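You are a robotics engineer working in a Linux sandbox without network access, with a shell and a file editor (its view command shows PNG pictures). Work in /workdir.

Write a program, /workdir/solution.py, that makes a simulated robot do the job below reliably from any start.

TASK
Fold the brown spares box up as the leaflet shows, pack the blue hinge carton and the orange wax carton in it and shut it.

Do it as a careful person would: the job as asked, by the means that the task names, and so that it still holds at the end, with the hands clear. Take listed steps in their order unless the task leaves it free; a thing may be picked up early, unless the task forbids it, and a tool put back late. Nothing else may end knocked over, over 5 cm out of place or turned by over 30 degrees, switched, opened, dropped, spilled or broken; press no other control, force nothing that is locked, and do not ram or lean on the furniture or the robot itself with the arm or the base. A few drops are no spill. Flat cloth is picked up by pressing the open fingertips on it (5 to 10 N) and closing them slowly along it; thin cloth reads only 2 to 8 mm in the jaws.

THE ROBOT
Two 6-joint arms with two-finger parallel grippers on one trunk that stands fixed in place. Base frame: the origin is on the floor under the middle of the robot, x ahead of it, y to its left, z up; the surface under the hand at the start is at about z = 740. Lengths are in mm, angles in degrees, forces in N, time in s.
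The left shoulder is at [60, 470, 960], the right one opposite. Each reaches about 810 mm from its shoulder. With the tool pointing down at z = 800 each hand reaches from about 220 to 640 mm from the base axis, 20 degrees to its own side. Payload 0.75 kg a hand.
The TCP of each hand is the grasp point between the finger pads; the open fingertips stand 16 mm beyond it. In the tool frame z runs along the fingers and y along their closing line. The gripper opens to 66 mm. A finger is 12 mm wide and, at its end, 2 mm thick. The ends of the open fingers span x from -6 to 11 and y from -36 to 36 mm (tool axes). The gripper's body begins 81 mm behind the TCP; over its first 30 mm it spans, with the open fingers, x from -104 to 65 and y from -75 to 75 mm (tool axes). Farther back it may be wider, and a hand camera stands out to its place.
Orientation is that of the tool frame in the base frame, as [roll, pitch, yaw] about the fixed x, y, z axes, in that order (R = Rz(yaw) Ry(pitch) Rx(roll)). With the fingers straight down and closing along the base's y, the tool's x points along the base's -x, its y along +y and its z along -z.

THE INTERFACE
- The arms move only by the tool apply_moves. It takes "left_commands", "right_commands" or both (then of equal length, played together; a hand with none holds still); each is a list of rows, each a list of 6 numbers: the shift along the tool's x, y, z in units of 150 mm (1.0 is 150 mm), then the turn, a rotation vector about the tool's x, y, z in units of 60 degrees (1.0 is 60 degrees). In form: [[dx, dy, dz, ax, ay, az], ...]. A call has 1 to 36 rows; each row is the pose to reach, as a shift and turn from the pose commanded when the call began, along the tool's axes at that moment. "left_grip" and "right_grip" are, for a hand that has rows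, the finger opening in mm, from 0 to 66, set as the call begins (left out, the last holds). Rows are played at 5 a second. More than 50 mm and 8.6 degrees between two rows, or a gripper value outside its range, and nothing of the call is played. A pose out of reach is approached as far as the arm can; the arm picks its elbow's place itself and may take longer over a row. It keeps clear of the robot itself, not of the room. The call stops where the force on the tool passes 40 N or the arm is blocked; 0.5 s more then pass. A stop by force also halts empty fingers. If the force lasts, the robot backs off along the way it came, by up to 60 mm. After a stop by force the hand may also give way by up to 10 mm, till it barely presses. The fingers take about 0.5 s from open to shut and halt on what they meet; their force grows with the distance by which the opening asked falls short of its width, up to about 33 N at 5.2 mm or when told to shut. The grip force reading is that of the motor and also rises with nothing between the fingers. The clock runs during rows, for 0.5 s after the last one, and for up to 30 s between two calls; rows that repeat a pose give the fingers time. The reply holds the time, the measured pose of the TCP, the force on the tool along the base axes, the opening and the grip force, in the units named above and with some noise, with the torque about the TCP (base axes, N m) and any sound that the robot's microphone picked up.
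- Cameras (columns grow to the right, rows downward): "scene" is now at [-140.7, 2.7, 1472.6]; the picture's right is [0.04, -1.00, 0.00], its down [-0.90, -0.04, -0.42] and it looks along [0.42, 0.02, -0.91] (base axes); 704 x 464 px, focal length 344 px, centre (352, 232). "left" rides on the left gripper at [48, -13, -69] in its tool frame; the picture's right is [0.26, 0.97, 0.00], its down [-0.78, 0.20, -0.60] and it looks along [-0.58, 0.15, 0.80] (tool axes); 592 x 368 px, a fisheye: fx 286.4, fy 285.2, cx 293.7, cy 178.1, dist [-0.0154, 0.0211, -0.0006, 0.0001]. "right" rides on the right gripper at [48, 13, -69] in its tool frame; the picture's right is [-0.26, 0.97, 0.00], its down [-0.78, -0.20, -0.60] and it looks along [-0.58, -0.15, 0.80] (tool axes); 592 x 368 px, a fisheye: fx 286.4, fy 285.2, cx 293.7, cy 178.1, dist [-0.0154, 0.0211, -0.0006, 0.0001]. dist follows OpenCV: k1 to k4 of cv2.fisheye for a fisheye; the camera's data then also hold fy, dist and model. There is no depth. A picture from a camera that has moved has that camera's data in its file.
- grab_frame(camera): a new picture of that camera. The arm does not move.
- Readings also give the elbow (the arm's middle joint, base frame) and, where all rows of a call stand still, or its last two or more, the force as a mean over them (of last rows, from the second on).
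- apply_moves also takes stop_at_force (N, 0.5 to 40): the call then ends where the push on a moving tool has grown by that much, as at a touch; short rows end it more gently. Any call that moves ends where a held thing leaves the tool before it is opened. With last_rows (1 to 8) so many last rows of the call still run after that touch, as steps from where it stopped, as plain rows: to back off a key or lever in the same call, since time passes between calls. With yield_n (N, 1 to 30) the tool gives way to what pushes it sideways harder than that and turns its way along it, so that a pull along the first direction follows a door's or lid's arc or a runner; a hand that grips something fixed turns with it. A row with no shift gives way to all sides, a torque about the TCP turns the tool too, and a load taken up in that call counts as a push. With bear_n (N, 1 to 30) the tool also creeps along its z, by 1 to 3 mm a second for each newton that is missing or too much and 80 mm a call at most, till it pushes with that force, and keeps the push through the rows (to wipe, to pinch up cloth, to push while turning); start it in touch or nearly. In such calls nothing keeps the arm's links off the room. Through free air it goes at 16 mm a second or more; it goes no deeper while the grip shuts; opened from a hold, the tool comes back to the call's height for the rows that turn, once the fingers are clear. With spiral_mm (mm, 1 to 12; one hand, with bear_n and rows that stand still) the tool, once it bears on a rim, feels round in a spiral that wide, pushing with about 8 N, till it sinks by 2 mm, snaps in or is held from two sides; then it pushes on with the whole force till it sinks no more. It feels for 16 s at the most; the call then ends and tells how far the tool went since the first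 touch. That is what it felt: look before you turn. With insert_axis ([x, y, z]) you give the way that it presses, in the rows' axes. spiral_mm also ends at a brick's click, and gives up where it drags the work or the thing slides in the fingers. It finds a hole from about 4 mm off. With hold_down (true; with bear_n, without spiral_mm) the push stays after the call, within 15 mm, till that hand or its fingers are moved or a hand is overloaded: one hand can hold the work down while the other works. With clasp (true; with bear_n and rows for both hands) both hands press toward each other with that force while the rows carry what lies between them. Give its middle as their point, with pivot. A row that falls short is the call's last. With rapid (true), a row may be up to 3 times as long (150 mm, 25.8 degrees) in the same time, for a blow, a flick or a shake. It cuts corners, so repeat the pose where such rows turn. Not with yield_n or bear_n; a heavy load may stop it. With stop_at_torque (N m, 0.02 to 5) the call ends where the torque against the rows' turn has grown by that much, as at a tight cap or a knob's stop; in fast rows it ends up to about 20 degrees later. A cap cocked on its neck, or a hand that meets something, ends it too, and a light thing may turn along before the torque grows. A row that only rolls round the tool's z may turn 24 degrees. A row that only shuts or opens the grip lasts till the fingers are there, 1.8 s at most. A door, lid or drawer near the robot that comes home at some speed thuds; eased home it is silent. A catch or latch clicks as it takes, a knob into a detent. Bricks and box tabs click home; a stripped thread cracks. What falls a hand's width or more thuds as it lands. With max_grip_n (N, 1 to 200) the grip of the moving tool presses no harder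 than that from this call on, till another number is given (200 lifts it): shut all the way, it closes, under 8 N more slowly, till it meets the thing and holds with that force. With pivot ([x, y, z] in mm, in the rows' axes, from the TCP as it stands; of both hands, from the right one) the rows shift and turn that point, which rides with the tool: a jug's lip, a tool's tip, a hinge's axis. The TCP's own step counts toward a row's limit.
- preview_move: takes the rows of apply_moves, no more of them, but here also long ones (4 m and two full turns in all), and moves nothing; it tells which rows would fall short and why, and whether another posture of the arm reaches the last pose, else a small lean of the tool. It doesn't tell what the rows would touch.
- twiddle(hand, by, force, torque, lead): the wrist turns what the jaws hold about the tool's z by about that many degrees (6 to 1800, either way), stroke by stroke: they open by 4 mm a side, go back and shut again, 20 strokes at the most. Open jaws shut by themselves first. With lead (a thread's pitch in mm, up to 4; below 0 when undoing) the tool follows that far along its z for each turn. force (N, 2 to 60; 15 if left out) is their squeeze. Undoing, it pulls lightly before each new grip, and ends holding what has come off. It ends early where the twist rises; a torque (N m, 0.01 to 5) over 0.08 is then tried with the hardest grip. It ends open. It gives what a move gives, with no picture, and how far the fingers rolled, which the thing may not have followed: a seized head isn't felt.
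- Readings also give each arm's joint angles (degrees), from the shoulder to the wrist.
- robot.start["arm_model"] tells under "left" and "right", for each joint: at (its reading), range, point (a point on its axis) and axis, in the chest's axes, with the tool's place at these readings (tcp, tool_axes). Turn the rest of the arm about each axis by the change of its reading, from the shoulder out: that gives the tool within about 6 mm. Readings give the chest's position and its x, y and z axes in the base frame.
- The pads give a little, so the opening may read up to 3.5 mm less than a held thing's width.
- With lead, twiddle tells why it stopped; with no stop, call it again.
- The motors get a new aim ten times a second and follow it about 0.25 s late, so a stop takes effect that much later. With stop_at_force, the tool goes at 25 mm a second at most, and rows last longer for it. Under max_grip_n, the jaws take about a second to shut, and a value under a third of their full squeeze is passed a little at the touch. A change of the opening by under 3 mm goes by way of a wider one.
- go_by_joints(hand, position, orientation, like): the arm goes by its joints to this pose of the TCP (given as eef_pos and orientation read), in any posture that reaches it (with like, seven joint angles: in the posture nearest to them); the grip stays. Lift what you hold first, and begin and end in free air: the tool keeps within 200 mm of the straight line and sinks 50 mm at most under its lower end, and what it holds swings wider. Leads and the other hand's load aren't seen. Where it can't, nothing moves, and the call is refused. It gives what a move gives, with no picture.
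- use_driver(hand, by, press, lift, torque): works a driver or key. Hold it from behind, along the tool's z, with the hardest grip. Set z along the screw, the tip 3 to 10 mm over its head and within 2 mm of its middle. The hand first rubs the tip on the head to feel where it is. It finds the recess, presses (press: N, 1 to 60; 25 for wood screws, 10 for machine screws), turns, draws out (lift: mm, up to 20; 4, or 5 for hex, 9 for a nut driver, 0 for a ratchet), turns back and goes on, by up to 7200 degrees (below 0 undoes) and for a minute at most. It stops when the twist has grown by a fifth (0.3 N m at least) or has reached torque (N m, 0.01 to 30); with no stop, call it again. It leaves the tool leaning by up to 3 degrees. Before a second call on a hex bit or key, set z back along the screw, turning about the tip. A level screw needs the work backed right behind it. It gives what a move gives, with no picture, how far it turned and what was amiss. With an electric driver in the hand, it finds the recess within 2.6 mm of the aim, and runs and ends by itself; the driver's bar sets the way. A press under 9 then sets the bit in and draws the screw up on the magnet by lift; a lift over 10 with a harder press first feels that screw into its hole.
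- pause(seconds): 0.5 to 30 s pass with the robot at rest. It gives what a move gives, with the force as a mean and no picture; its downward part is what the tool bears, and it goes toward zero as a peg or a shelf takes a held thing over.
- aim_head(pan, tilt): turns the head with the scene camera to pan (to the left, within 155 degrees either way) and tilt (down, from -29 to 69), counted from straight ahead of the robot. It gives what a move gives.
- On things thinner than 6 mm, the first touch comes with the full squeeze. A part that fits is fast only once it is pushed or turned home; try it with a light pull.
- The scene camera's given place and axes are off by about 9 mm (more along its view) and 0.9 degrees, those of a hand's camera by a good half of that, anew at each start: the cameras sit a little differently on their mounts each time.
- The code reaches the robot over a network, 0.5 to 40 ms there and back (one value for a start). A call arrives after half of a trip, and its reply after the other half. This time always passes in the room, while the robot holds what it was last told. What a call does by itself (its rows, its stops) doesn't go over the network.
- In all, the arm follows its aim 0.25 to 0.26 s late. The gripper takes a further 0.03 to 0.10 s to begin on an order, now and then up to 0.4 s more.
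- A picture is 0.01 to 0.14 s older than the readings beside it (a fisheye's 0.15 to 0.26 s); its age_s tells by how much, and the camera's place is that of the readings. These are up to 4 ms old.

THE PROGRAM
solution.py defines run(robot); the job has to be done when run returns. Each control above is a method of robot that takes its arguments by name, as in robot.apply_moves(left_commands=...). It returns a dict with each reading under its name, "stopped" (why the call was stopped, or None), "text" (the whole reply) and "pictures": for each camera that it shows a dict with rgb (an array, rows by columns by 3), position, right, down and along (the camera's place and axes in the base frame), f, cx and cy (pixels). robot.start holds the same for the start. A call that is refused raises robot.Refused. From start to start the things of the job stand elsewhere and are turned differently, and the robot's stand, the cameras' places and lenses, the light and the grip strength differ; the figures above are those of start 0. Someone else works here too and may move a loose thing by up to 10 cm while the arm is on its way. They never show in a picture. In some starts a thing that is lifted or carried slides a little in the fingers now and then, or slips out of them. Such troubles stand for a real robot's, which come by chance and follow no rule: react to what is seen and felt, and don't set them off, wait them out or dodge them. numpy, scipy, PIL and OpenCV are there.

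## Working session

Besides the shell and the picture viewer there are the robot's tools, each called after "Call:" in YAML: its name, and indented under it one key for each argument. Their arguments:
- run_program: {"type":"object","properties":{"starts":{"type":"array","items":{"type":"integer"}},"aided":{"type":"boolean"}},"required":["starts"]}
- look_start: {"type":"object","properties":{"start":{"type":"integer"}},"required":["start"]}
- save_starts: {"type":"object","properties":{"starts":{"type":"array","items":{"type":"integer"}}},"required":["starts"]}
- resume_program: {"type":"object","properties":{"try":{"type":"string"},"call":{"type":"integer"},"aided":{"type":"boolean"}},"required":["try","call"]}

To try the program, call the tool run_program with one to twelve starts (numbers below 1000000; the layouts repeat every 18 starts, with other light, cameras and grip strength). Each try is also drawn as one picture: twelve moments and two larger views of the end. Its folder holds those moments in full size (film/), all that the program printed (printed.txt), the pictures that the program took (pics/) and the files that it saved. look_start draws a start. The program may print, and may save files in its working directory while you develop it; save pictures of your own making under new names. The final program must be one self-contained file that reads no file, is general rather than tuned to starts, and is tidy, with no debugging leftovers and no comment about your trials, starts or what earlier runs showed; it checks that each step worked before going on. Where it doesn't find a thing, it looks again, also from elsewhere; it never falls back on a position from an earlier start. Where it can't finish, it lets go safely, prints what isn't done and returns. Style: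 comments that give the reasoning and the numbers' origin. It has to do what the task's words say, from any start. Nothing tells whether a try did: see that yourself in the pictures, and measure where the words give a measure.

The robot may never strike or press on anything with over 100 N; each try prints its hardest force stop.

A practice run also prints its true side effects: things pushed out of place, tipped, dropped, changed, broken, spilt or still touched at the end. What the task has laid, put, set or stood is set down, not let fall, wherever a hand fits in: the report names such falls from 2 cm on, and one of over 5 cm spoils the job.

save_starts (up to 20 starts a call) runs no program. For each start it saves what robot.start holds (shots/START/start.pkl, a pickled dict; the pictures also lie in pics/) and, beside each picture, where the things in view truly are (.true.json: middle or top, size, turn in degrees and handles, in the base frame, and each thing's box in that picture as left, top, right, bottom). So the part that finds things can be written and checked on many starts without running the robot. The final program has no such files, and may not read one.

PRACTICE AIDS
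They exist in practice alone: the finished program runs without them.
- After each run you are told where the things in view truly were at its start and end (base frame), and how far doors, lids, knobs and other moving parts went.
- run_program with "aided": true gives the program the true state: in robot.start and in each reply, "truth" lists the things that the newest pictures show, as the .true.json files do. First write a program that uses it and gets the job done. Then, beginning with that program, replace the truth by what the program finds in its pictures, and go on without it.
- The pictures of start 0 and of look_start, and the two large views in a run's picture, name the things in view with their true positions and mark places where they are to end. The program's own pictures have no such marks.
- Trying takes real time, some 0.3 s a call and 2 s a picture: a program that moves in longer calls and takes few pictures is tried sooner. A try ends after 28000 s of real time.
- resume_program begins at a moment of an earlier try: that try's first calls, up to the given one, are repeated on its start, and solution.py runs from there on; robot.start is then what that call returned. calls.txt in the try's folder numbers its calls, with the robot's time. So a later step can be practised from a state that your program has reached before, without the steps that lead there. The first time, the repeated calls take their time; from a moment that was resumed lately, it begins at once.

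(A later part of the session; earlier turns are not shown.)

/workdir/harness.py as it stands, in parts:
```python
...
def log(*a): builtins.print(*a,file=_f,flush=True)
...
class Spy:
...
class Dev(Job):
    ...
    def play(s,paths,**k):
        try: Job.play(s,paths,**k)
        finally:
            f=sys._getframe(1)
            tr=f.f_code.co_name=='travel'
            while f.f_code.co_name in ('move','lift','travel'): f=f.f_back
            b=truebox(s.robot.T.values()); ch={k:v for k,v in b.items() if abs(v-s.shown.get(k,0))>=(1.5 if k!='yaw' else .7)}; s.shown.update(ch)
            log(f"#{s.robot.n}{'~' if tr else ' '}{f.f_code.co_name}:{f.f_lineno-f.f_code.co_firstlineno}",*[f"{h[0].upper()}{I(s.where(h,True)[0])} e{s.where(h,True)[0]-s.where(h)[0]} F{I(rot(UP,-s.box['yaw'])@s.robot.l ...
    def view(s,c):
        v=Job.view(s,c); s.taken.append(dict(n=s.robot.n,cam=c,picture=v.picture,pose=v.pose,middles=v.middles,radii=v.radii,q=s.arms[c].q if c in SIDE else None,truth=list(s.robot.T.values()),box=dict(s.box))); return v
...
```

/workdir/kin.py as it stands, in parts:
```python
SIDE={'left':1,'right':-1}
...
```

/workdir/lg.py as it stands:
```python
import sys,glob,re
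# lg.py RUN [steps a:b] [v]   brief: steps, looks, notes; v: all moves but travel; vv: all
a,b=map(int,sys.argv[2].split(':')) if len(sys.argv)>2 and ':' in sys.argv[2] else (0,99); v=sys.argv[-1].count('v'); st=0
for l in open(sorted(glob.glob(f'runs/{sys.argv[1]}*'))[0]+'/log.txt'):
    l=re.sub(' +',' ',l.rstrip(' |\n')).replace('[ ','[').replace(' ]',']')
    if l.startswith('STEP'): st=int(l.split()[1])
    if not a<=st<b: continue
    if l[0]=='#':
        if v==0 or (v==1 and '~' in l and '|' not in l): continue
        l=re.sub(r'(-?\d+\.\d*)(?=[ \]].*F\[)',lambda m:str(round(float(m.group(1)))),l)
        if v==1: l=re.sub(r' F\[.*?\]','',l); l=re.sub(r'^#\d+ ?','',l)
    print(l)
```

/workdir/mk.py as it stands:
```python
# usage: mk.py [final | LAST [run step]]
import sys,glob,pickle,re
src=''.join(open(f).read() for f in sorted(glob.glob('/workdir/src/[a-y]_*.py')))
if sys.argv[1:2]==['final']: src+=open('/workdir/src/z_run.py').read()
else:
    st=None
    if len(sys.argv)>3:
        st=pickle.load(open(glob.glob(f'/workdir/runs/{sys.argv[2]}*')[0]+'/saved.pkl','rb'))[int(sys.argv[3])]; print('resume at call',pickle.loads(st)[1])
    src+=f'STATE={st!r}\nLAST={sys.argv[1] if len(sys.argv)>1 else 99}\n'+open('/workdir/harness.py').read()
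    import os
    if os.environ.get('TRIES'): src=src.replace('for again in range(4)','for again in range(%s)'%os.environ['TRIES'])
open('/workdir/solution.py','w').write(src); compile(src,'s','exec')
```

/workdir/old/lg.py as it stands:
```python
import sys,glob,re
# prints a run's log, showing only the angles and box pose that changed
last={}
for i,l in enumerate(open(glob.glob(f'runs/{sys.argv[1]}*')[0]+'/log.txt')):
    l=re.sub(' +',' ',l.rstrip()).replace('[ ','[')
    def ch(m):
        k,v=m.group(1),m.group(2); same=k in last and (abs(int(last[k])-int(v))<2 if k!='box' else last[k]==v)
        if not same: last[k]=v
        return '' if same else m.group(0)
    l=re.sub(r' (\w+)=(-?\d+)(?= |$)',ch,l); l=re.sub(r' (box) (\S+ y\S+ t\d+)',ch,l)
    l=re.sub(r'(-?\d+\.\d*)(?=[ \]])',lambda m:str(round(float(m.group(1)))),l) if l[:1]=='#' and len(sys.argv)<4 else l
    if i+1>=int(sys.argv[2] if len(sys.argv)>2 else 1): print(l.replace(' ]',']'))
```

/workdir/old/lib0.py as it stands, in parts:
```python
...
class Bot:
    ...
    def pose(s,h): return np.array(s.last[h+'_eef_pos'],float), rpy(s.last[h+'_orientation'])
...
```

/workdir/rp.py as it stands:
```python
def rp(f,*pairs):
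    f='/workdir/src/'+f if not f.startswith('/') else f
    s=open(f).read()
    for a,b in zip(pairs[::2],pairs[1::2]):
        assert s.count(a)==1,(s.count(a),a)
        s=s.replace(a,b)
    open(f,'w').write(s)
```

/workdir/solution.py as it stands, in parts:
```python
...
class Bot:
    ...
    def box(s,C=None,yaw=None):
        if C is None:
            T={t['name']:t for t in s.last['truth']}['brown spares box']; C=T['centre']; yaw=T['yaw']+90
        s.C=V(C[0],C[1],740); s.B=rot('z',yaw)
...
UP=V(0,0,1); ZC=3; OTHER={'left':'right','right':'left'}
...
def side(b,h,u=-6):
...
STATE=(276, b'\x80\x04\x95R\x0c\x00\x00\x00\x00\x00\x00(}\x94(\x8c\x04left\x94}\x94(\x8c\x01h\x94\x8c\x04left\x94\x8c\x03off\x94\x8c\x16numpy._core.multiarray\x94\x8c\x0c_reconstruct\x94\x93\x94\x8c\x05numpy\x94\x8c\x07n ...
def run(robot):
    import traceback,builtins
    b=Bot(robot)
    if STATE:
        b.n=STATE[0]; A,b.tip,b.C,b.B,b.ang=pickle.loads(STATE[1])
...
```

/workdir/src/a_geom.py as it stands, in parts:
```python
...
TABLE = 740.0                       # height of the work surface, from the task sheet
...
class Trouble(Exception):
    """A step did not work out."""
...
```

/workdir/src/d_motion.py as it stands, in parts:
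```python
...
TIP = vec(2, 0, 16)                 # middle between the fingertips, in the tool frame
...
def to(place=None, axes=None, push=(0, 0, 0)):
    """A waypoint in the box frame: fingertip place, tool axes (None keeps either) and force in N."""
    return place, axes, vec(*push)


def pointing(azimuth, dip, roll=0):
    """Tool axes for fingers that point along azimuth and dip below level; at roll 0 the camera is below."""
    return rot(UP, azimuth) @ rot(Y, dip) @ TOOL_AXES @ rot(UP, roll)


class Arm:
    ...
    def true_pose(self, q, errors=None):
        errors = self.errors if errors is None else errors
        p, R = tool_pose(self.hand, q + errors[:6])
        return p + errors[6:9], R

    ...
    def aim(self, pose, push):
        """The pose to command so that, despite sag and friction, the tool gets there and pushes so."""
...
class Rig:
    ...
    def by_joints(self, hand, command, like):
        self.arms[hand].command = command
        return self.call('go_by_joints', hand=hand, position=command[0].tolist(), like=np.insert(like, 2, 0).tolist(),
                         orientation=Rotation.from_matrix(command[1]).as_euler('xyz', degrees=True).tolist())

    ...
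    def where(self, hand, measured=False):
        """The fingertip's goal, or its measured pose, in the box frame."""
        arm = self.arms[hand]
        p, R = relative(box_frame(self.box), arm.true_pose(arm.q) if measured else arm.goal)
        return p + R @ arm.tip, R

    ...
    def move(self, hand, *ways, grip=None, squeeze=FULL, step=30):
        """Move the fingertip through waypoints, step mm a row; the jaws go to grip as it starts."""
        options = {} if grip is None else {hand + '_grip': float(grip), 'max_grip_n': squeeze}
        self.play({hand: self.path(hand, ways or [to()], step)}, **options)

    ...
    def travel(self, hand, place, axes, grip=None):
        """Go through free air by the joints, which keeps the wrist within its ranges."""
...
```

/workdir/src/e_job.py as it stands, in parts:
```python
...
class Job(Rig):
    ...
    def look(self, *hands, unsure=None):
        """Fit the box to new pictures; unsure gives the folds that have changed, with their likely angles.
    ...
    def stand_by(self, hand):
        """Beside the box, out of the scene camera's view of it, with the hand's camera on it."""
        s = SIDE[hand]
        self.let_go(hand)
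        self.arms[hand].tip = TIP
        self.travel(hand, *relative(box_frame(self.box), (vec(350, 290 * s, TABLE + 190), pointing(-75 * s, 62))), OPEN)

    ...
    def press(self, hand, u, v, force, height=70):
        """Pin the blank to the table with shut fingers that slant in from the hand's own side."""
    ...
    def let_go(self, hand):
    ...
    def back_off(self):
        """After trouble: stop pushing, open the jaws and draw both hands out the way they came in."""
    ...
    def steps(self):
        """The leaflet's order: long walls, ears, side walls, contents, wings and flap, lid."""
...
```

View /workdir/v/a.png

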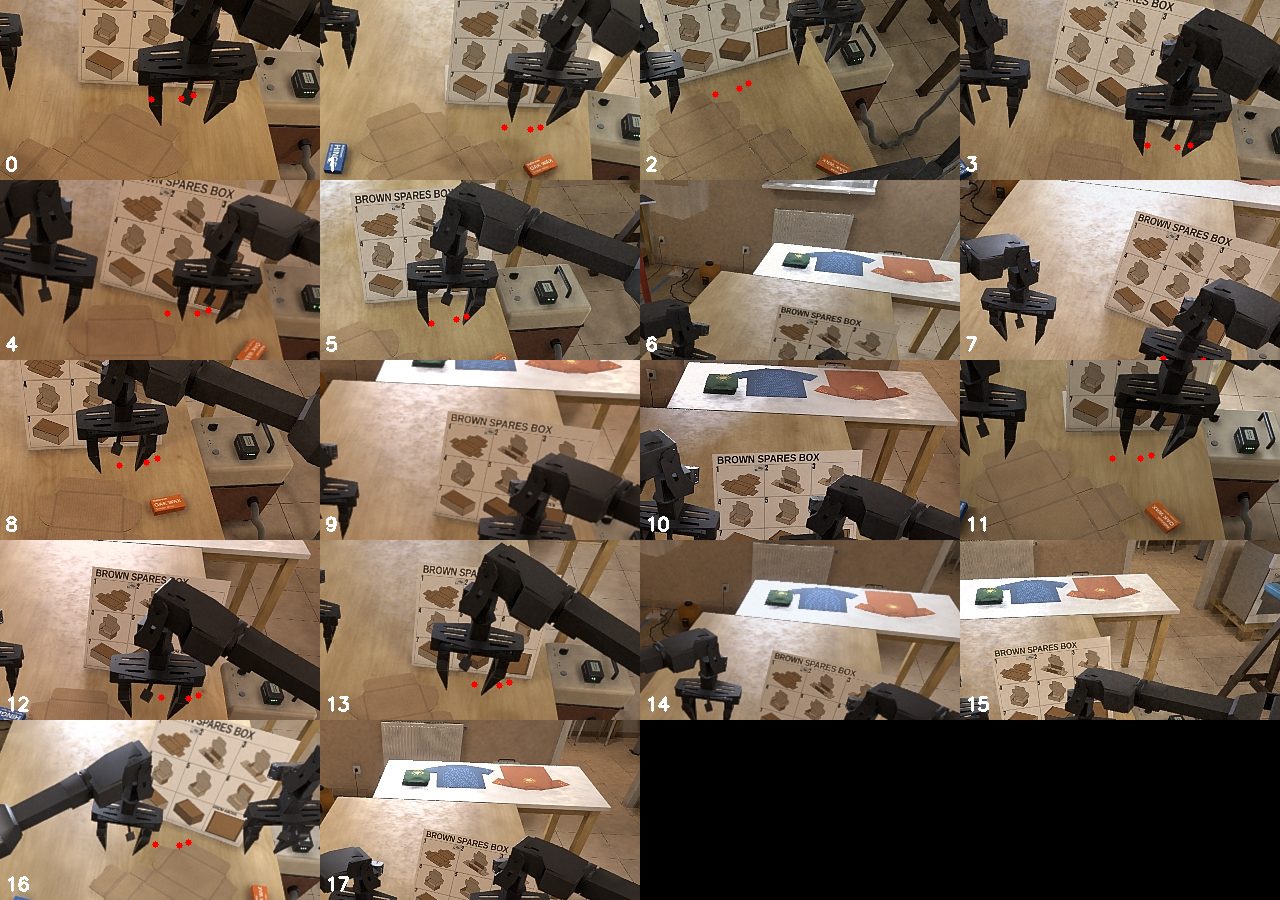

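```bash
cd /workdir && (python3 mock.py 6 0 1 2 4 5 6 7 8 > /tmp/m1 2>&1 & python3 mock.py 6 9 10 11 12 13 14 15 16 17 > /tmp/m2 2>&1; wait); cat /tmp/m1 /tmp/m2 | grep -v "HANDS 2[0-9]$" | cut -c1-200
```

```text
layout 0 99 calls 34 pics 178 s
  27 r travel:13 calibration_views:10 survey:6 d405-far -17 at [ 611.  -90. 1025.]
layout 1 115 calls 39 pics 203 s
  44 l pick:12 park:6 park_cartons:7 cam-chest 0
  45 l pick:13 park:6 park_cartons:7 cam-chest 0
layout 2 99 calls 34 pics 174 s
layout 4 99 calls 34 pics 181 s
  27 r travel:13 calibration_views:10 survey:6 d405-far -4 at [ 611. -137.  995.]
layout 5 114 calls 39 pics 201 s
  29 r travel:13 calibration_views:10 survey:6 d405-far -19 at [ 613.  -34. 1019.]
layout 6 116 calls 39 pics 200 s
  10 l travel:13 calibration_views:10 survey:6 d405-far -15 at [ 611.  182. 1023.]
  71 r travel:13 pick:6 park:6 d405-far -93 at [ 610. -378.  998.] f--far -6 rail-far -8 f+-far -1 wrist-far 0
  73 r travel:13 pick:11 park:6 f--far -4 at [ 701. -360.  904.] rail-far -7 d405-far -92
  74 r pick:12 park:6 park_cartons:7 f--far -4 at [ 702. -360.  864.] rail-far -7 d405-far -92
  75 r pick:13 park:6 park_cartons:7 f--far -4 at [ 702. -360.  864.] rail-far -7 d405-far -92
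  76 r pick:15 park:6 park_cartons:7 f+-far -4 at [ 610. -378.  938.] f--far -8 rail-far -10 d405-far -94 wrist-far 0
  77 r carry:5 park:9 park_cartons:7 d405-far -73 at [ 615. -287.  895.]
layout 7 99 calls 34 pics 182 s
layout 8 99 calls 34 pics 180 s
layout 9 99 calls 34 pics 178 s
layout 10 99 calls 34 pics 174 s
  27 r travel:13 calibration_views:10 survey:6 d405-far -23 at [ 612. -156. 1032.]
layout 11 114 calls 39 pics 197 s
  27 r travel:13 calibration_views:10 survey:6 d405-far -18 at [ 611.  -98. 1019.]
layout 12 114 calls 39 pics 194 s
  27 r travel:13 calibration_views:10 survey:6 d405-far -3 at [ 611. -129.  993.]
layout 13 114 calls 39 pics 196 s
layout 14 99 calls 34 pics 176 s
layout 15 99 calls 34 pics 177 s
layout 16 100 calls 34 pics 182 s
layout 17 99 calls 34 pics 179 s
```

```bash
cd /workdir && sed -n '/def _boxpts/,/def pdist/p' model.py; python3 - <<'E'
from rp import rp
rp('d_motion.py',
'''        """Whether a pose is within reach and the joints' ranges, and clear of the chest plate."""''',
'''        """Whether a pose is within reach and the joints' ranges, and clear of chest plate and leaflet."""''',
"""        # Corners of the finger rail and of the bracket behind it; the plate ends at x = 176, z = 850.
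        corners = [(x, y, -80) for x in (-30, 30) for y in (-76, 76)] + [(-118, y, -99) for y in (-21, 21)]
        corners = pose[0] + np.array(corners) @ pose[1].T
        return (q[1] < 67 and q[4] < 122 and max(abs(q[3]), abs(q[5])) < 170
                and not ((corners[:, 0] < 182) & (corners[:, 2] < 850)).any())
""",
"""        # Corners of the finger rail, the camera and the bracket opposite it. The chest plate ends at
        # x = 176 and z = 850; the leaflet leans back from about x = 650.
        corners = [(x, k * y, z) for x, y, z in ((-30, 76, -80), (30, 76, -80), (68, 28, -66), (-118, 21, -99))
                   for k in (1, -1)]
        x, _, z = (pose[0] + np.array(corners) @ pose[1].T).T
        return (q[1] < 67 and q[4] < 122 and max(abs(q[3]), abs(q[5])) < 170
                and not ((x < 182) & (z < 850) | (x > 630 + 0.3 * (z - TABLE))).any())
""")
rp('e_job.py',
"""        for tilt, along in ((0, 0), (0, 15), (0, -15), (-12, 0), (12, 0), (-15, 20), (15, -20), (-15, -20), (15, 20)):
""","""        choices = product((0, 12, -12, 24, -24), (0, 14, -14, 28, -28))
        for tilt, along in sorted(choices, key=lambda choice: np.hypot(*choice)):
""")
rp('a_geom.py',"from functools import partial\n","from functools import partial\nfrom itertools import product\n")
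E
python3 mock.py 6 2 7 16 | cut -c1-200; TRIES=2 python3 mk.py 8
```

```text
def _boxpts(x,y,z,d=8):
    g=[np.linspace(a,b,int(abs(b-a)/d)+2) for a,b in (x,y,z)]; P=np.stack(np.meshgrid(*g),-1).reshape(-1,3)
    return P[np.isin(P[:,0],x)|np.isin(P[:,1],y)|np.isin(P[:,2],z)]
def hand(w,h):
    o={}
    for s,n in ((1,'f+'),(-1,'f-')):
        P=[]
        for d in list(np.arange(0,75,2.))+[80,88,96]:
            xs=np.linspace(-3.3-d*.335,7.5+d*.305,9) if d<76 else np.linspace(-19,21,9)
            P+=[(x,s*(w/2+y),16-d) for x in xs for y in np.linspace(min(d*.11,10),min(1.8+d*.44,28),4)]
        o[n]=np.array(P)
    o['rail']=_boxpts((-30,30),(-76,76),(-112,-80)); o['cam']=_boxpts((30,72),(-13*SIDE[h]-12,-13*SIDE[h]+12),(-101,-69))
    o['d405']=np.r_[_boxpts((-118,-59),(-21,21),(-150,-99)),_boxpts((-60,22),(-25,25),(-145,-112))]
    o['wrist']=_boxpts((-25,25),(-35,35),(-230,-140))
    return o
def pdist(P,T,poly):
layout 2 99 calls 34 pics 174 s
  10 l travel:13 calibration_views:10 survey:6 d405-far -15 at [ 611.  182. 1023.]
  71 r travel:13 pick:6 park:6 d405-far -53 at [ 663. -362.  981.]
  73 r travel:13 pick:11 park:6 d405-far -51 at [ 661. -362.  926.]
  74 r pick:12 park:6 park_cartons:7 d405-far -51 at [ 661. -362.  886.]
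  75 r pick:13 park:6 park_cartons:7 d405-far -51 at [ 661. -362.  886.]
  76 r pick:15 park:6 park_cartons:7 d405-far -52 at [ 662. -361.  919.]
  77 r carry:5 park:9 park_cartons:7 d405-far -34 at [ 625. -331.  915.]
layout 7 99 calls 34 pics 181 s
layout 16 100 calls 34 pics 182 s
```

Call:
run_program:
  starts: [0]
  aided: true

```text
start 0: the program ran to its end; ended at 394 s after 229 calls; force stops 0; side effects: none; picture: runs/052_start0/film.png
truly, at the start (base frame, mm): brown spares box middle [314.0, 32.0, 741.0], turned -121.0 degrees; blue hinge carton middle [344.0, 340.0, 749.0], turned -114.0 degrees; brown spares box inside top [318.0, 30.0, 743.0], turned -121.0 degrees; orange wax carton middle [314.0, -330.0, 749.0], turned 132.0 degrees; brown spares box left wall top middle [404.0, 182.0, 741.0], turned to 0.0 degrees (shut 90.0, open 0.0); brown spares box left front ear middle [300.0, 197.0, 741.0], turned to -0.0 degrees (shut 90.0, open 0.0); brown spares box left outer wall middle [386.0, 152.0, 741.0], turned to 0.0 degrees (shut 90.0, open 0.0); brown spares box left inner wall middle [422.0, 211.0, 741.0], turned to 0.0 degrees (shut 90.0, open 0.0); brown spares box right outer wall middle [242.0, -88.0, 741.0], turned to 0.0 degrees (shut 90.0, open 0.0); brown spares box right wall top middle [224.0, -118.0, 741.0], turned to 0.0 degrees (shut 90.0, open 0.0); brown spares box right back ear middle [328.0, -134.0, 741.0], turned to 0.0 degrees (shut 90.0, open 0.0); brown spares box right inner wall middle [207.0, -148.0, 741.0], turned to 0.0 degrees (shut 90.0, open 0.0); brown spares box left back ear middle [466.0, 98.0, 741.0], turned to 0.0 degrees (shut 90.0, open 0.0); brown spares box front wall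 middle [230.0, 82.0, 741.0], turned to 0.0 degrees (shut 90.0, open 0.0); brown spares box right front ear middle [162.0, -34.0, 741.0], turned to -0.0 degrees (shut 90.0, open 0.0); brown spares box right lid wing middle [420.0, -172.0, 741.0], turned to 0.0 degrees (shut 90.0, open 0.0)
truly, at the end (base frame, mm): brown spares box middle [400.0, -5.0, 764.0], turned -57.0 degrees; blue hinge carton middle [319.0, 440.0, 749.0], turned 91.0 degrees; brown spares box inside top [404.0, -2.0, 764.0], turned -57.0 degrees; orange wax carton middle [294.0, -277.0, 749.0], turned -90.0 degrees; brown spares box right front ear middle [416.0, -149.0, 820.0], turned to -35.7 degrees (shut 90.0, open 0.0); brown spares box left inner wall middle [285.0, 170.0, 764.0], turned to 0.4 degrees (shut 90.0, open 0.0); brown spares box left wall top middle [304.0, 141.0, 764.0], turned to -0.4 degrees (shut 90.0, open 0.0); brown spares box left back ear middle [404.0, 159.0, 742.0], turned to 0.4 degrees (shut 90.0, open 0.0); brown spares box left outer wall middle [323.0, 112.0, 764.0], turned to 0.0 degrees (shut 90.0, open 0.0); brown spares box right inner wall middle [515.0, -180.0, 764.0], turned to -0.0 degrees (shut 90.0, open 0.0); brown spares box right wall top middle [496.0, -151.0, 764.0], turned to 0.9 degrees (shut 90.0, open 0.0); brown spares box left lid wing middle [495.0, 202.0, 742.0], turned to 0.4 degrees (shut 90.0, open 0.0); brown spares box right outer wall middle [477.0, -122.0, 764.0], turned to 0.1 degrees (shut 90.0, open 0.0); brown spares box left front ear middle [273.0, 64.0, 821.0], turned to -42.2 degrees (shut 90.0, open 0.0); brown spares box front wall middle [358.0, -32.0, 814.0], turned to 95.4 degrees (shut 90.0, open 0.0); brown spares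 box back wall middle [479.0, 47.0, 742.0], turned to 19.3 degrees (shut 90.0, open 0.0)
truly, parts that move: brown spares box left wall top turns from 90 (shut) to 0 (open) degrees: 0 at the start, -0.5 to 0.1 on the way, -0.4 at the end; brown spares box left front ear turns from 90 (shut) to 0 (open) degrees: -0 at the start, -74.5 to 0.6 on the way, -42.2 at the end; brown spares box left outer wall turns from 90 (shut) to 0 (open) degrees: 0 at the start, -0.1 to 0.7 on the way, 0 at the end; brown spares box left inner wall turns from 90 (shut) to 0 (open) degrees: 0 at the start, 0 to 0.6 on the way, 0.4 at the end; brown spares box right outer wall turns from 90 (shut) to 0 (open) degrees: 0 at the start, -1.9 to 0.3 on the way, 0.1 at the end; brown spares box right wall top turns from 90 (shut) to 0 (open) degrees: 0 at the start, 0 to 1.5 on the way, 0.9 at the end; brown spares box right back ear turns from 90 (shut) to 0 (open) degrees: 0 at the start, 0 to 32.5 on the way, 11.5 at the end; brown spares box right inner wall turns from 90 (shut) to 0 (open) degrees: 0 at the start, 0 to 0 on the way, -0 at the end
Trying to start the back wall: the right back ear is not in the jaws
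Trying to fold up the front wall: the box is not to be seen
Trying to fold up the back wall: the right hand cannot reach [659. -98. 836.]
Trying to fold up the back wall: the box is not to be seen
gave up fold up the back wall
```

```bash
cd /workdir; python3 lg.py 052 0:3; python3 lg.py 052 3:7 v | cut -c1-150
```

```text
STEP 0 find the blank after call 0 t=0
CAL [314.4 27.2 -31.9] [314. 32. -31.] [-0.1 -4.5 5.3 0.5 0.2 0.7]
 [0.3 -0.3 -0.1 1.4 -1.3 2.2 -0.3 0.3 -2.7 -5.3 -0.4 7.3 0.6 -0.1 -0.1]
 [-0.1 -0.2 0.3 -2.2 2.2 -0.8 0.1 -0.3 -1.1 5. 5. 9.3 -0. -0.3 -0.4]
STEP 1 move the cartons aside after call 58 t=104
CARTON blue 18 [350.5 335.5 64.2] ([344.0, 340.0, 749.0], -114.0, 0) ['0.96']
CARTON blue 19 [348.2 334.5 64.7] ([344.0, 340.0, 749.0], -114.0, 0) ['0.99']
CARTON oran 20 [306.4 -335.1 130.2] ([314.0, -330.0, 749.0], 132.0, 0) ['0.95']
CARTON oran 21 [307.3 -333.8 130.3] ([314.0, -330.0, 749.0], 132.0, 0) ['0.99']
STEP 2 bring the blank within reach after call 86 t=162
STEP 3 start the back wall after call 86 t=162
LOOK0 #90 [314.3 27.4 -32.] err [0.3 -4.6 -1.]
crank:12 R[87 -105 2] e[-1 1 -1] w65.9
crank:14 R[87 -107 2] e[-1 -1 -1] w60.5
crank:15 R[87 -106 2] e[-1 0 -1] w58.9 | rbe=32
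crank:18 R[88 -99 61] e[0 7 8] w65.9 | y=34 rbe=10
LOOK1 #98 [315.3 29.3 -31.5] err [0.3 -4.3 -1.] rbe=13/10
take_ear:9 R[96 -130 12] e[0 6 7] w65.9
take_ear:10 R[98 -131 11] e[1 6 6] w44.1
PRINT Trying to start the back wall: the right back ear is not in the jaws
back_off:7 L[-102 239 200] e[0 0 0] w65.9
back_off:10 L[-103 239 218] e[0 0 -1] w65.9
back_off:7 R[98 -131 10] e[1 0 0] w60.1
back_off:10 R[98 -131 130] e[0 0 0] w60.1
LOOK2 #113 [315.2 29.1 -31.5] err [0.2 -4.9 -1.] rbe=12/10
LOOK3 #117 [315.3 29.4 -31.7] err [0.3 -4.6 -1.2] rbe=13/10
take_ear:9 R[97 -135 5] e[0 1 0] w65.9
take_ear:10 R[97 -135 5] e[0 1 -1] w54.2
drag:8 R[171 -15 5] e[2 -2 -2] w54.2 | x=333 y=25 yaw=22 rbe=8
~press:6 L[11 65 73] e[-1 0 0] w0.0 | x=314
press:8 L[10 66 3] e[-2 1 0] w0.0 | rbe=10
start_wall:17 R[90 -137 20] e[0 -3 -2] w54.2 | rbe=17 back=22
start_wall:18 R[90 -137 21] e[0 -2 -2] w65.9 | rbe=12
start_wall:20 R[62 -125 97] e[1 1 0] w65.9
LOOK4 #129 [314.2 20.4 20.4] err [-0.2 -3.8 -1.1] back=22/22 rbe=14/12
STEP 4 move the cartons aside after call 129 t=221
STEP 5 start the front wall after call 129 t=221
let_go:9 L[12 69 73] e[-2 0 0] w0.0
LOOK5 #134 [314.3 19.5 20.5] err [-0.1 -4.3 -1.]
crank:12 R[-89 -106 1] e[-1 -1 -2] w65.9 | back=20
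crank:14 R[-89 -107 1] e[-1 -2 -2] w60.5 | y=23
crank:15 R[-89 -107 1] e[-1 -1 -2] w59.3 | rfe=32
crank:18 R[-87 -106 53] e[1 0 0] w65.9 | rfe=8
LOOK6 #142 [314.4 19.5 20.5] err [-0.4 -4.5 -0.8] rfe=16/8
take_ear:9 R[-97 -135 5] e[0 1 0] w65.9
take_ear:10 R[-98 -135 5] e[-1 1 -1] w54.2 | x=317 y=25
drag:8 R[-80 -137 6] e[0 -1 -1] w54.2 | x=352 yaw=14
press:8 L[12 65 3] e[0 0 0] w0.0 | y=23 rfe=10
start_wall:17 R[-90 -137 21] e[0 -3 -2] w54.2 | front=22 rfe=18
start_wall:18 R[-90 -135 22] e[1 -1 -1] w65.9 | rfe=12
start_wall:20 R[-61 -127 97] e[0 -2 0] w65.9 | x=354
LOOK7 #154 [354.2 17.5 12.8] err [0.4 -5.5 -1.1] front=22/22 rfe=14/12
STEP 6 fold up the front wall after call 154 t=258
press:8 L[6 67 3] e[1 -2 0] w0.0
fold_front:19 R[-93 -152 3] e[-1 -2 0] w0.0 | front=0 rfe=-0
fold_front:20 R[-91 -151 61] e[1 -1 -2] w65.9 | front=10 rfe=6
fold_front:23 R[-129 -42 6] e[-1 0 0] w65.9
fold_front:25 R[-69 -38 50] e[-1 4 1] w65.9 | x=365 y=26 yaw=17 front=77
fold_front:25 R[-33 -38 45] e[-1 4 0] w65.9 | front=119 ro=-2 rt=2
fold_front:25 R[-20 -38 29] e[-4 4 7] w65.9 | lfe=-18 front=144 ro=0 rfe=-19
fold_front:27 R[-99 -72 89] e[1 0 -1] w65.9 | lfe=-30 front=92 rfe=-30
let_go:9 L[7 71 72] e[2 2 -1] w0.0 | x=367 tilt=11 back=19
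fold_front:29 R[60 -251 129] e[0 -1 -1] w65.9 | x=375 y=22 yaw=20 tilt=19 rfe=-27
LOOK8 #174 [354.2 17.5 12.8] err [-20.4 -4.9 -7.] front=90/91 lfe=0/-30 rfe=0/-27
PRINT Trying to fold up the front wall: the box is not to be seen
back_off:7 L[6 64 80] e[0 0 0] w16.0
back_off:10 L[6 64 129] e[0 0 -1] w16.0
back_off:7 R[94 -252 129] e[0 0 0] w65.9
back_off:10 R[95 -252 149] e[0 0 0] w65.9
LOOK9 #187 [372.7 15. 19.] err [-1.9 -7.4 -0.8] front=82/91 back=0/19 lfe=0/-30 rfe=-11/-27 rbe=12/12
press:8 L[10 64 4] e[-2 -1 1] w0.0 | x=372 y=20 tilt=0
fold_front:23 R[-93 -41 47] e[-1 1 0] w65.9
fold_front:25 R[-61 -47 49] e[7 -5 0] w65.9 | front=101
fold_front:25 R[-29 -46 41] e[4 -4 -3] w65.9 | front=139
fold_front:25 R[-19 -35 26] e[-4 8 4] w65.9 | lfe=-64 front=157 rfe=-64
fold_front:27 R[-98 -72 89] e[2 0 -1] w65.9 | lfe=-42 front=96 rfe=-42
let_go:9 L[10 65 72] e[-2 0 -1] w0.0 | x=375 tilt=14
fold_front:29 R[60 -253 129] e[0 -3 -1] w65.9 | x=400 y=-4 yaw=33 tilt=19 rfe=-36
LOOK10 #201 [396.6 -11.5 32.] err [-3.2 -7.1 -1.1] front=84/96 back=0/19 lfe=0/-42 rfe=-17/-36
```

```bash
cd /workdir && ls runs | tail -25 | tr '\n' ' '; ls runs/052_start0; sed -n '92,98p' runs/052_start0/calls.txt | cut -c1-300; python3 lg.py 052 3:4 vv | head -12 | cut -c1-170; grep -n "^def " old/prim.py; sed -n '/^def front_/,/^def back/p' old/prim.py | head -40
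```

```text
027_start3 028_start3 029_start3 030_start3 031_start3 032_start3 033_start3 034_start3 035_start3 036_start3 037_start3 038_start3 039_start3 040_start3 041_start3 042_start3 043_start3 044_start3 045_start3 046_start3 047_start3 048_start3 049_start3 050_start3 052_start0 calls.txt
film
film.png
log.txt
pics
pics.pkl
printed.txt
saved.pkl
solution.py
92 172.0 s apply_moves
93 173.8 s apply_moves
94 175.9 s apply_moves
95 179.4 s apply_moves
96 180.5 s pause
97 180.5 s grab_frame
98 181.0 s grab_frame
STEP 3 start the back wall after call 86 t=162
#87~hover:3 R[86 -101 80] e[-2 5 8] F[0 -11 1] w65.9
LOOK0 #90 [314.3 27.4 -32.] err [0.3 -4.6 -1.]
#91 crank:12 R[87 -105 2] e[-1 1 -1] F[1 2 10] w65.9
#92 crank:14 R[87 -107 2] e[-1 -1 -1] F[-1 -1 13] w60.5
#93 crank:15 R[87 -106 2] e[-1 0 -1] F[0 -18 14] w58.9 | rbe=32
#94 crank:18 R[88 -99 61] e[0 7 8] F[0 13 -4] w65.9 | y=34 rbe=10
#95~hover:3 R[96 -131 83] e[0 5 8] F[-1 1 -8] w65.9
LOOK1 #98 [315.3 29.3 -31.5] err [0.3 -4.3 -1.] rbe=13/10
#99 take_ear:9 R[96 -130 12] e[0 6 7] F[0 2 4] w65.9
#100 take_ear:10 R[98 -131 11] e[1 6 6] F[-1 -2 3] w44.1
PRINT Trying to start the back wall: the right back ear is not in the jaws
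2:def arc(a,c,d=12): return np.linspace(a,c,int(abs(c-a)/d)+2)[1:]
3:def begin(b):
7:def press(b,h,p,R,F=14,w=66,flip=False,high=70):
11:def lift(b,h,d=80,grip=None,**k): b.mv(h,(b.now(h,True)[0]+UP*d,),grip,**k)
12:def upright(b,h,p,d,lean=0):
17:def crank(b,h,name,hinge,d,L,a,N=14,G=12,R0=None):
25:def carry(b,h,name,to,yaw):
30:def ear_rock(b,h,k,to=None,a=56):
43:def front(b):
55:def back(b,top=149):
72:def unpress(b,h,d=60):
74:def ear(b,h,k,a=146):
84:def side_crank(b,h):
86:def side(b,h,u=-6):
105:def seat(b,h,u=-6):
114:def hold(b,h,v=62,to=None):
119:def unhold(b,h):
121:def away(b,h): b.jt(h,(V(-70,260*SIDE[h],170),aim(-60*SIDE[h],80)))
122:def shift(b,h,to,yaw):
126:def nudge(b,h):
130:def pack(b,h,name):
138:def flap(b,h,a=115):
144:def wing(b,h,w=12):
154:def close(b,h,f1=112):
```

```bash
cd /workdir && python3 lg.py 052 0:2 vv | grep -v CARTON | sed -E 's/ F\[[^]]*\]//' | cut -c1-110; sed -n 30,73p old/prim.py
```

```text
STEP 0 find the blank after call 0 t=0
#1~stand_by:5 L[353 288 196] e[3 -2 6] w65.9 | x=314 y=32 yaw=-31
#2~stand_by:5 R[352 -287 194] e[2 3 4] w65.9
#6~calibration_views:10 L[9 81 204] e[2 -1 7] w65.9
#9~calibration_views:10 L[1 131 117] e[5 0 7] w65.9
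#12~calibration_views:10 L[55 126 138] e[4 1 8] w65.9
#15~calibration_views:10 L[75 182 126] e[4 0 9] w65.9
#18~calibration_views:10 L[24 15 123] e[4 -2 9] w65.9
#21~calibration_views:10 L[129 112 139] e[3 0 9] w65.9
#24~calibration_views:10 L[32 26 149] e[4 -2 10] w65.9
#27~calibration_views:10 L[4 148 126] e[5 0 8] w65.9
#30~stand_by:5 L[-87 250 196] e[4 1 6] w65.9
#31~calibration_views:10 R[40 -104 204] e[-1 1 7] w65.9
#34~calibration_views:10 R[0 -128 118] e[-1 6 8] w65.9
#37~calibration_views:10 R[159 -94 134] e[-1 0 4] w65.9
#40~calibration_views:10 R[221 -145 123] e[0 5 6] w65.9
#43~calibration_views:10 R[78 -24 124] e[-3 4 9] w65.9
#46~calibration_views:10 R[129 -110 137] e[0 4 7] w65.9
#49~calibration_views:10 R[28 -129 146] e[-1 5 7] w65.9
#52~calibration_views:10 R[15 -165 125] e[0 5 6] w65.9
#55~stand_by:5 R[209 -242 195] e[0 4 5] w65.9
CAL [314.4 27.2 -31.9] [314. 32. -31.] [-0.1 -4.5 5.3 0.5 0.2 0.7]
 [0.3 -0.3 -0.1 1.4 -1.3 2.2 -0.3 0.3 -2.7 -5.3 -0.4 7.3 0.6 -0.1 -0.1]
 [-0.1 -0.2 0.3 -2.2 2.2 -0.8 0.1 -0.3 -1.1 5. 5. 9.3 -0. -0.3 -0.4]
STEP 1 move the cartons aside after call 58 t=104
#59~stand_by:5 L[-107 242 198] e[2 0 8] w65.9
#62~pick:6 L[-127 280 100] e[5 -1 5] w65.9
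#65~pick:11 L[-128 278 51] e[6 0 6] w65.9
#66 pick:12 L[-128 277 11] e[6 -1 6] w65.9
#67 pick:13 L[-129 278 9] e[5 -1 4] w51.5
#68 pick:15 L[-132 277 22] e[2 -2 3] w51.5
#69 carry:5 L[-208 354 26] e[6 -1 3] w51.5
#70 park:10 L[-209 354 13] e[6 -1 3] w51.5
#71 park:11 L[-210 353 112] e[4 -1 3] w65.9
#72~stand_by:5 L[-107 241 194] e[2 0 4] w65.9
#73~stand_by:5 R[199 -248 197] e[0 3 7] w65.9
#76~pick:6 R[185 -306 99] e[0 6 4] w65.9
#79~pick:11 R[185 -304 50] e[0 6 5] w65.9
#80 pick:12 R[184 -304 8] e[-1 6 3] w65.9
#81 pick:13 R[184 -304 8] e[-1 6 3] w44.1
#82 pick:15 R[183 -306 21] e[-2 4 2] w44.1
#83 carry:5 R[143 -282 26] e[-1 6 4] w44.1
#84 park:10 R[144 -280 13] e[0 8 5] w44.1
#85 park:11 R[144 -283 111] e[0 4 3] w65.9
#86~stand_by:5 R[199 -248 193] e[1 2 4] w65.9
def ear_rock(b,h,k,to=None,a=56):
    """k=+1 back wall, -1 front"""
    s=SIDE[h]; name='bw' if k>0 else 'fw'
    crank(b,h,h[0]+name[0]+'e',(88*k,105*s),V(0,s,0),63,30,R0=upright(b,h,V(90*k,105*s,0),V(0,s,0),15 if k>0 else -8)); rebox(b)
    assert angs(b).get(h[0]+name[0]+'e',20)>6
    d=V(k,0,0); ax=np.cross(d,UP); P=V(96.7*k,136*s,5.3); R0=upright(b,h,P,d); H=V(66.5*k,136*s,1.5)
    at=lambda t:(H+rot(ax,t)@(P-H+V(0,-2*s,7)),rot(ax,t)@rot('x',6*s)@R0)
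    b.tip[h]=V(2,0,16); b.jt(h,(P+UP*45,R0),66)
    b.mv(h,[(P+UP*10,),(P,)],tag='at ear'); b.mv(h,None,44,max_grip_n=200,tag='ear'); assert b.a[h].w>50 or b.a[h].w==44
    b.box(*to); b.mv(h,(P+UP*2,R0),step=20,tag='drag'); press(b,'left',(12,65),aim(-105,52),w=0,F=17)
    b.mv(h,[at(0)]+[at(t) for t in arc(0,a)]+[at(a)]*6,tag='rock',ang={name:a})
    b.mv(h,[at(t) for t in arc(a,22)],tag='relax',ang={name:21})
    b.mv(h,None,66,tag=None); p,R=b.now(h,True); b.mv(h,[(p-R[:,2]*10,),(p-R[:,2]*60,)],tag='off'); rebox(b)
def front(b):
    h='right'; R=aim(90,58); v=-42; t=angs(b)['fw']; b.tip[h]=V(2,33.3,16)
    def at(t,F=1):
        n=V(sd(t),0,cd(t))
        if t<=90: return (V(-66.5-62.5*cd(t)-1.5,v,np.interp(t,[22,55,90],[6,38,49])),None,V(4,0,2*cd(t))*F)
        r=np.interp(t,[90,130],[48,55]); return (V(-66.5-r*cd(t),v,1.5+r*sd(t))-1.5*n,None,n*5*F)
    b.tip[h]=V(2,0,16); P=V(-92,-150,3); b.jt(h,(P+UP*60,aim(90,75)),0); b.mv(h,[(P+UP*10,),(P,None,-UP*7)]+[(None,None,-UP*7)]*8,tag='flatten'); lift(b,h,60,66,ang={'rfe':0}); b.tip[h]=V(2,33.3,16)
    b.jt(h,(V(-128,v,70),R),66); b.mv(h,(V(-128,v,6),),tag='hook')
    for a in (50,90,110,130,160):
        b.mv(h,[at(x) for x in arc(t,a)],tag=f'fw {a}',ang={'fw':a,'rfe':0}); t=a
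    b.wait(15)
    b.mv(h,[at(x,0) for x in arc(t,90,20)]+[(V(-100,v,40),),(V(-100,v-30,90),)],tag='free',ang={'fw':90}); rebox(b)
def back(b,top=149):
    h='right'; b.tip[h]=V(2,0,16)
    def at(t,v=120,F=0):
        e=np.interp(t,[22,150],[20,-16]); al=np.interp(t,[22,90,150],[22,-10,-20])
        return (on({'bw':t,'rlw':e},'rlw',208,-v),rot('y',90-t)@rot('z',-e)@rot('x',al)@aim(90,0,180),F*(V(-sd(t),0,0)*2-UP*np.interp(t,[22,90],[0,3])))
    b.go((V(12,75,60),),(V(60,-250,130),),tag=None); press(b,'left',(15,200),aim(-100,50),w=0,F=17,high=50)
    R=rot('y',85)@rot('z',-24)@rot('x',22)@aim(90,0,180); t=32
    b.jt(h,(V(185,-200,90),R),66); b.mv(h,[(V(185,-185,56),),(V(196,-120,56),)],tag='fork'); b.mv(h,at(t),tag=None); b.mv(h,None,0,max_grip_n=15,tag='clamp',ang={'rlw':18,'bw':t})
    for a in (56,90,110,130,top):
        b.mv(h,[at(x,F=1) for x in arc(t,a)],tag=f'bw {a}',ang={'bw':a,'rlw':np.interp(a,[22,150],[20,-16]),'rbe':0}); t=a
    b.mv(h,(None,None,V(1,0,-5)),tag='vertical')
    unpress(b,'left',70); R=aim(-90,58); b.tip['left']=V(2,0,16); P=lambda t,off=0:on({'bw':t},'bw',131,50,-1.5-off)
    b.jt('left',(P(141)+UP*45,R),0); b.mv('left',(P(141),),tag='on wall')
    b.go([(P(146),None,-UP*12),(P(160),None,-UP*20)],(*at(152)[:2],-UP*3),tag='over',ang={'bw':158,'l':-8},step=8); b.wait(15); t=152
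    b.mv('left',[(P(146),),(P(138),),(P(141)+UP*60,)],tag='up',ang={'bw':145,'l':8}); press(b,'left',(15,200),aim(-100,50),w=0,F=12,high=70)
    b.mv(h,[at(x,F=(x-94)/65) for x in arc(t,94)],tag='94',ang={'bw':94,'rlw':0,'l':0})
    b.mv(h,None,66); b.mv(h,at(94,200),tag='free'); rebox(b)
def unpress(b,h,d=60):
    p=b.now(h,True)[0]; b.mv(h,[(None,),(p+UP*9,),(p+UP*d,)],tag=None)
```

```bash
cd /workdir && for r in runs/0[345]*; do if grep -q "fw 160" $r/log.txt 2>/dev/null; then echo $r; grep -A3 -B7 "fw 160" $r/log.txt | cut -c1-200; fi; done | tail -30; python3 mont.py 052 0.5 3 2>&1 | tail -1; cat mont.py; ls runs/052_start0/pics | grep png | sed -n '30,60p' | tr '\n' ' '
```

```text
#56 fw 90 R [-67.2 -46.6  42.6] e[0.8 3.4 0.6] F[-15  -6   5] w66.0 box 354,21,741 y13 t0 bw=20 fw=91 rbe=12 rfe=11 
#57 fw 110 R [-51.3 -49.4  44.2] e[ 0.4  0.6 -2.4] F[-16  -6   3] w66.0 box 361,22,741 y16 t0 bw=20 fw=99 rbe=12 rfe=11 
#58 fw 130 R [-38.3 -48.9  42.2] e[-5.4  1.1 -1.6] F[-15  -7   5] w66.0 box 362,23,742 y17 t0 bw=20 fw=117 rbe=12 rfe=7 row=-2 rwt=2 
#59 fw 160 R [-22.3 -47.8  29. ] e[-6.1  2.2  7.6] F[-20 -15  25] w66.0 box 363,23,741 y17 t0 bw=20 fw=144 lfe=-17 rbe=12 rfe=-18 
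#60 wait box 363,23,741 y17 t0 bw=20 fw=154 lfe=-55 rbe=12 rfe=-55 
#61 free R [-98.3 -80.2  89.6] e[ 1.7 -0.2 -0.4] F[ 9  8 -7] w66.0 box 363,23,741 y17 t0 bw=20 fw=85 lfe=-24 rfe=-24 
#62 holder off L [ 9.  66.5 46.5] e[-3.   1.5 -3.5] F[ 1 -2 -7] w0.0 box 363,23,742 y17 t0 bw=20 fw=85 lfe=-24 rfe=-24 
runs/034_start3
#54 hook R [-128.5  -42.4    7.5] e[-0.5 -0.4  1.5] F[-5 -6  7] w66.0 box 354,21,741 y13 t0 bw=20 fw=22 rfe=11 
#55 fw 50 R [-107.4  -42.6   32.4] e[ 0.8 -0.6 -0.7] F[-6 -2 -8] w66.0 box 354,21,741 y13 t0 bw=20 fw=49 rbe=12 rfe=11 
#56 fw 90 R [-67.3 -41.   47.3] e[ 0.7  1.  -1.7] F[-15  -7   2] w66.0 box 354,21,741 y13 t0 bw=20 fw=91 rbe=12 rfe=11 
#57 fw 110 R [-47.7 -43.9  48.1] e[ 2.6 -1.9 -2.3] F[-15  -8   5] w66.0 box 363,23,742 y17 t0 bw=20 fw=100 rbe=12 rfe=11 
STOP stopped in row 2 (left hand): the force on the tool passed its limit at 40 N (th
#58 fw 130 R [-35.9 -42.4  41.1] e[0. 0. 0.] F[ 7  4 -1] w66.0 box 364,24,741 y17 t0 bw=20 fw=119 rbe=12 rfe=2 
#59 fw 160 R [ -7.7 -45.   29.5] e[ 7.6 -3.   7.8] F[-9 -6  4] w66.0 box 413,49,742 y32 t0 bw=18 fw=68 rbe=12 rfe=8 
#60 wait box 414,51,742 y33 t0 bw=18 fw=68 rbe=12 rfe=8 
#61 free R [-94.  -70.3 100.6] e[ 6.   1.7 10.6] F[10  7 -6] w66.0 box 408,48,742 y31 t0 bw=19 fw=54 rfe=8 
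#65 press L [ 17.3 196.1   8.9] e[ 2.3 -3.9  5.9] F[0 2 4] w0.0 box 408,48,742 y31 t0 bw=19 rbe=12 
runs/035_start3
#55 flatten R [ -93.8 -152.5    4. ] e[-1.8 -2.5  1. ] F[-8 -7 25] w0.0 box 354,21,741 y13 t0 bw=20 rbe=12 
#56  R [ -88.2 -148.4   60.6] e[ 3.8  1.6 -2.4] F[ 0  1 -8] w65.8 box 355,21,741 y13 t0 bw=20 fw=10 rbe=12 rfe=6 
#58 hook R [-128.3  -42.5    7.2] e[-0.3 -0.5  1.2] F[-6 -7  8] w66.0 box 355,21,741 y13 t0 bw=20 fw=10 rfe=6 
#59 fw 50 R [-115.6  -42.1   31.5] e[-7.4 -0.1 -1.7] F[-10  -5  -7] w66.0 box 357,22,741 y14 t0 bw=20 fw=33 rfe=6 
#60 fw 90 R [-67.1 -37.7  51.2] e[0.9 4.3 2.2] F[-14  -4   4] w66.0 box 360,23,741 y15 t0 bw=20 fw=83 rbe=12 rfe=6 
#61 fw 110 R [-52.7 -37.8  51.3] e[-2.4  4.2  0.9] F[-14  -3   4] w66.0 box 360,23,741 y15 t0 bw=20 fw=99 rbe=12 rfe=6 
#62 fw 130 R [-33.7 -38.1  44.6] e[-1.4  3.9 -0. ] F[-13  -3   6] w66.0 box 361,23,741 y15 t0 bw=20 fw=123 rbe=12 
#63 fw 160 R [-20.6 -37.4  31.7] e[-5.2  4.6  9.9] F[-21 -14  25] w66.0 box 361,23,741 y15 t0 bw=20 fw=146 lfe=-22 rbe=12 rfe=-22 
#64 wait box 361,23,741 y15 t0 bw=20 fw=158 lfe=-67 rbe=12 rfe=-67 
#65 free R [-102.5  -72.1   90.2] e[-2.5 -0.1  0.2] F[ 9  7 -7] w65.8 box 361,23,741 y15 t0 bw=20 fw=94 lfe=-37 rfe=-37 
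#69 press L [ 16.8 200.2   4. ] e[1.8 0.2 1. ] F[-5  8 29] w0.0 box 361,23,742 y16 t0 bw=20 lfe=-37 rbe=12 
import sys,cv2,glob,numpy as np
# usage: mont.py run scale cols [from to]
run=glob.glob(f'runs/{sys.argv[1]}*')[0]; sc=float(sys.argv[2]); cols=int(sys.argv[3])
fs=sorted(f for f in glob.glob(run+'/pics/*.png') if '/000_' not in f)
if len(sys.argv)>4: fs=eval('fs['+sys.argv[4]+']') if ':' in sys.argv[4] else [fs[int(i)] for i in sys.argv[4].split(',')]
ims=[]
for f in fs:
    im=cv2.imread(f)
    if 'scene' in f: im=cv2.resize(im[130:314,204:500],(592,368),interpolation=cv2.INTER_CUBIC)
    else: im=im[::-1,::-1]
    im=(255*(im/255)**0.8).astype('uint8')
    im=cv2.resize(im,None,fx=sc,fy=sc,interpolation=cv2.INTER_CUBIC if sc>1 else cv2.INTER_AREA)
    cv2.putText(im,f.split('/')[-1][:-4],(3,14),0,0.5,(0,255,255),1); ims.append(im)
while len(ims)%cols: ims.append(0*ims[0])
cv2.imwrite('v/a.png',np.vstack([np.hstack(ims[i:i+cols]) for i in range(0,len(ims),cols)]))
132_scene.png 133_left.png 134_right.png 137_scene.png 138_right.png 150_scene.png 151_right.png 155_scene.png 156_right.png 163_scene.png 164_right.png 176_scene.png 177_right.png 194_scene.png 195_right.png 197_scene.png 198_left.png 199_right.png 211_scene.png 212_left.png 213_right.png 227_scene.png 228_right.png 242_scene.png 243_left.png 244_right.png 246_scene.png 247_left.png 248_right.png 
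```

```bash
cd /workdir && grep -h "free R" runs/03[6-9]*/log.txt runs/04*/log.txt | head -3 | cut -c1-200; python3 - <<'E'
from rp import rp
rp('d_motion.py',
"""        if start[4] * end[4] < 0 or min(abs(start[4]), abs(end[4])) < 15:
            # Rows cannot lead the wrist through its straight posture.
            arm.aimed = end - np.sign(end - start)
            stopped = self.by_joints(hand, arm.aim(pose, np.zeros(3)), end)['stopped']
            if stopped:
                raise Trouble(stopped)
            start = end
        count = int(np.abs((end - start) * vec(2, 2, 1.5, 1, 1, 0.8)).max() / 6) + 1
        path = [(arm.true_pose(q), np.zeros(3)) for q in np.linspace(start, end, count + 1)[1:]]
        self.play({hand: path}, **({} if grip is None else {hand + '_grip': float(grip)}))
""","""        if start[4] * end[4] < 0 or min(abs(start[4]), abs(end[4])) < 15:
            # Rows cannot lead the wrist through its straight posture.
            arm.aimed = end - np.sign(end - start)
            stopped = self.by_joints(hand, arm.aim(pose, np.zeros(3)), end)['stopped']
            if stopped:
                raise Trouble(stopped)
            start = end
        count = int(np.abs((end - start) * vec(2, 2, 1.5, 1, 1, 0.8)).max() / 6) + 1
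        path = [(arm.true_pose(q), np.zeros(3)) for q in np.linspace(start, end, count + 1)[1:]]
        self.play({hand: path}, **({} if grip is None else {hand + '_grip': float(grip)}))
        if np.linalg.norm(arm.true_pose(arm.q)[0] - pose[0]) > 3.5:
            # Rows count from a command that cannot be read; a miss in free air means it has drifted.
            self.by_joints(hand, arm.command, end)
""",
"""        self.clicks = 0

""","""        self.clicks = 0
        for hand, arm in self.arms.items():
            self.by_joints(hand, arm.aim(arm.goal, arm.push), arm.q)

""")
rp('c_vision.py',
"each 10 degrees from","each 20 degrees from",
"np.arange(-12, 125, 1.5 if","np.arange(-54 if 'ear' in name else -12, 125, 1.5 if")
rp('e_job.py',
"""    def press(self, hand, u, v, force, height=70):
        \"\"\"Pin the blank to the table with shut fingers that slant in from the hand's own side.\"\"\"
        arm, place = self.arms[hand], vec(u, v, CARD)
        if arm.holding != ('press', u, v):
            self.let_go(hand)
            arm.tip = vec(7.5, 0, 16)
            self.travel(hand, place + height * UP, pointing(-103 * SIDE[hand], 51), 0)
        ways = [] if arm.holding else [to(place + 12 * UP), to(place + 4 * UP), to(place)]
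        self.move(hand, *ways, to(push=-force * UP))
""","""    def press(self, hand, u, v, force):
        \"\"\"Pin the blank to the table with shut fingers that slant in from the hand's own side.\"\"\"
        arm, place, ways = self.arms[hand], vec(u, v, CARD), []
        if not arm.holding:
            arm.tip = vec(7.5, 0, 16)
            self.travel(hand, place + 70 * UP, pointing(-103 * SIDE[hand], 51), 0)
            ways = [to(place + 12 * UP), to(place + 4 * UP), to(place)]
        elif arm.holding != ('press', u, v):
            # With only its front wall up, the blank would tip onto its lid; so the fingers stay low.
            ways = [to(), to(self.where(hand)[0] + 7 * UP), to(place + 7 * UP), to(place)]
        self.move(hand, *ways, to(push=-force * UP))
""",
"""        self.let_go('left')
        self.move(hand, to(vec(60, -250, 130)))
        self.look(hand, unsure={'front': 90, 'right front ear': 0})
""","""        self.move(hand, to(vec(60, -250, 130)))
        self.look(hand, unsure={'front': 90, 'left front ear': -33, 'right front ear': -33})
""",
"self.press('left', 15, 200, 17, 50)","self.press('left', 15, 200, 17)",
"unsure={'back': 87, 'lid': 0, 'right wing': 0, 'front': self.box['front']})",
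"unsure={'back': 87, 'lid': 0, 'right wing': 0, 'left back ear': -25, 'right back ear': -25})",
"""        for hand, arm in sorted(self.arms.items(), key=lambda item: bool(item[1].holding)):
            arm.tip, arm.holding = TIP, None
""","""        for hand, arm in sorted(self.arms.items(), key=lambda item: bool(item[1].holding)):
            if arm.holding and arm.holding[0] == 'press':       # it keeps the blank from tipping
                self.by_joints(hand, arm.aim(arm.goal, arm.push), arm.q)
                continue
            arm.tip, arm.holding = TIP, None
""",
"""                self.back_off()
        return False
""","""                self.back_off()
        self.stand_by('left')
        return False
""")
rp('/workdir/harness.py',
"""    r=Spy(robot); job=Dev(r); steps=job.steps(); saved={}; first=0
""","""    r=Spy(robot)
    if STATE: Dev.by_joints=lambda *a:0
    job=Dev(r); Dev.by_joints=Dev.byj; steps=job.steps(); saved={}; first=0
""",
"    def view(s,c):","    def byj(s,*a): log('BYJ',s.robot.n,a[0],sys._getframe(1).f_code.co_name); return Job.by_joints(s,*a)\n    def view(s,c):")
E
TRIES=1 python3 mk.py 14 052 6
```

```text
#91 free R [  59.3 -201.   145. ] e[ 2.3 -1.   2.3] F[12 -1 -9] w65.8 box 338,28,742 y20 t0 bw=92 lbe=-31 lfe=-37 rbe=-31 
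resume at call 154
```

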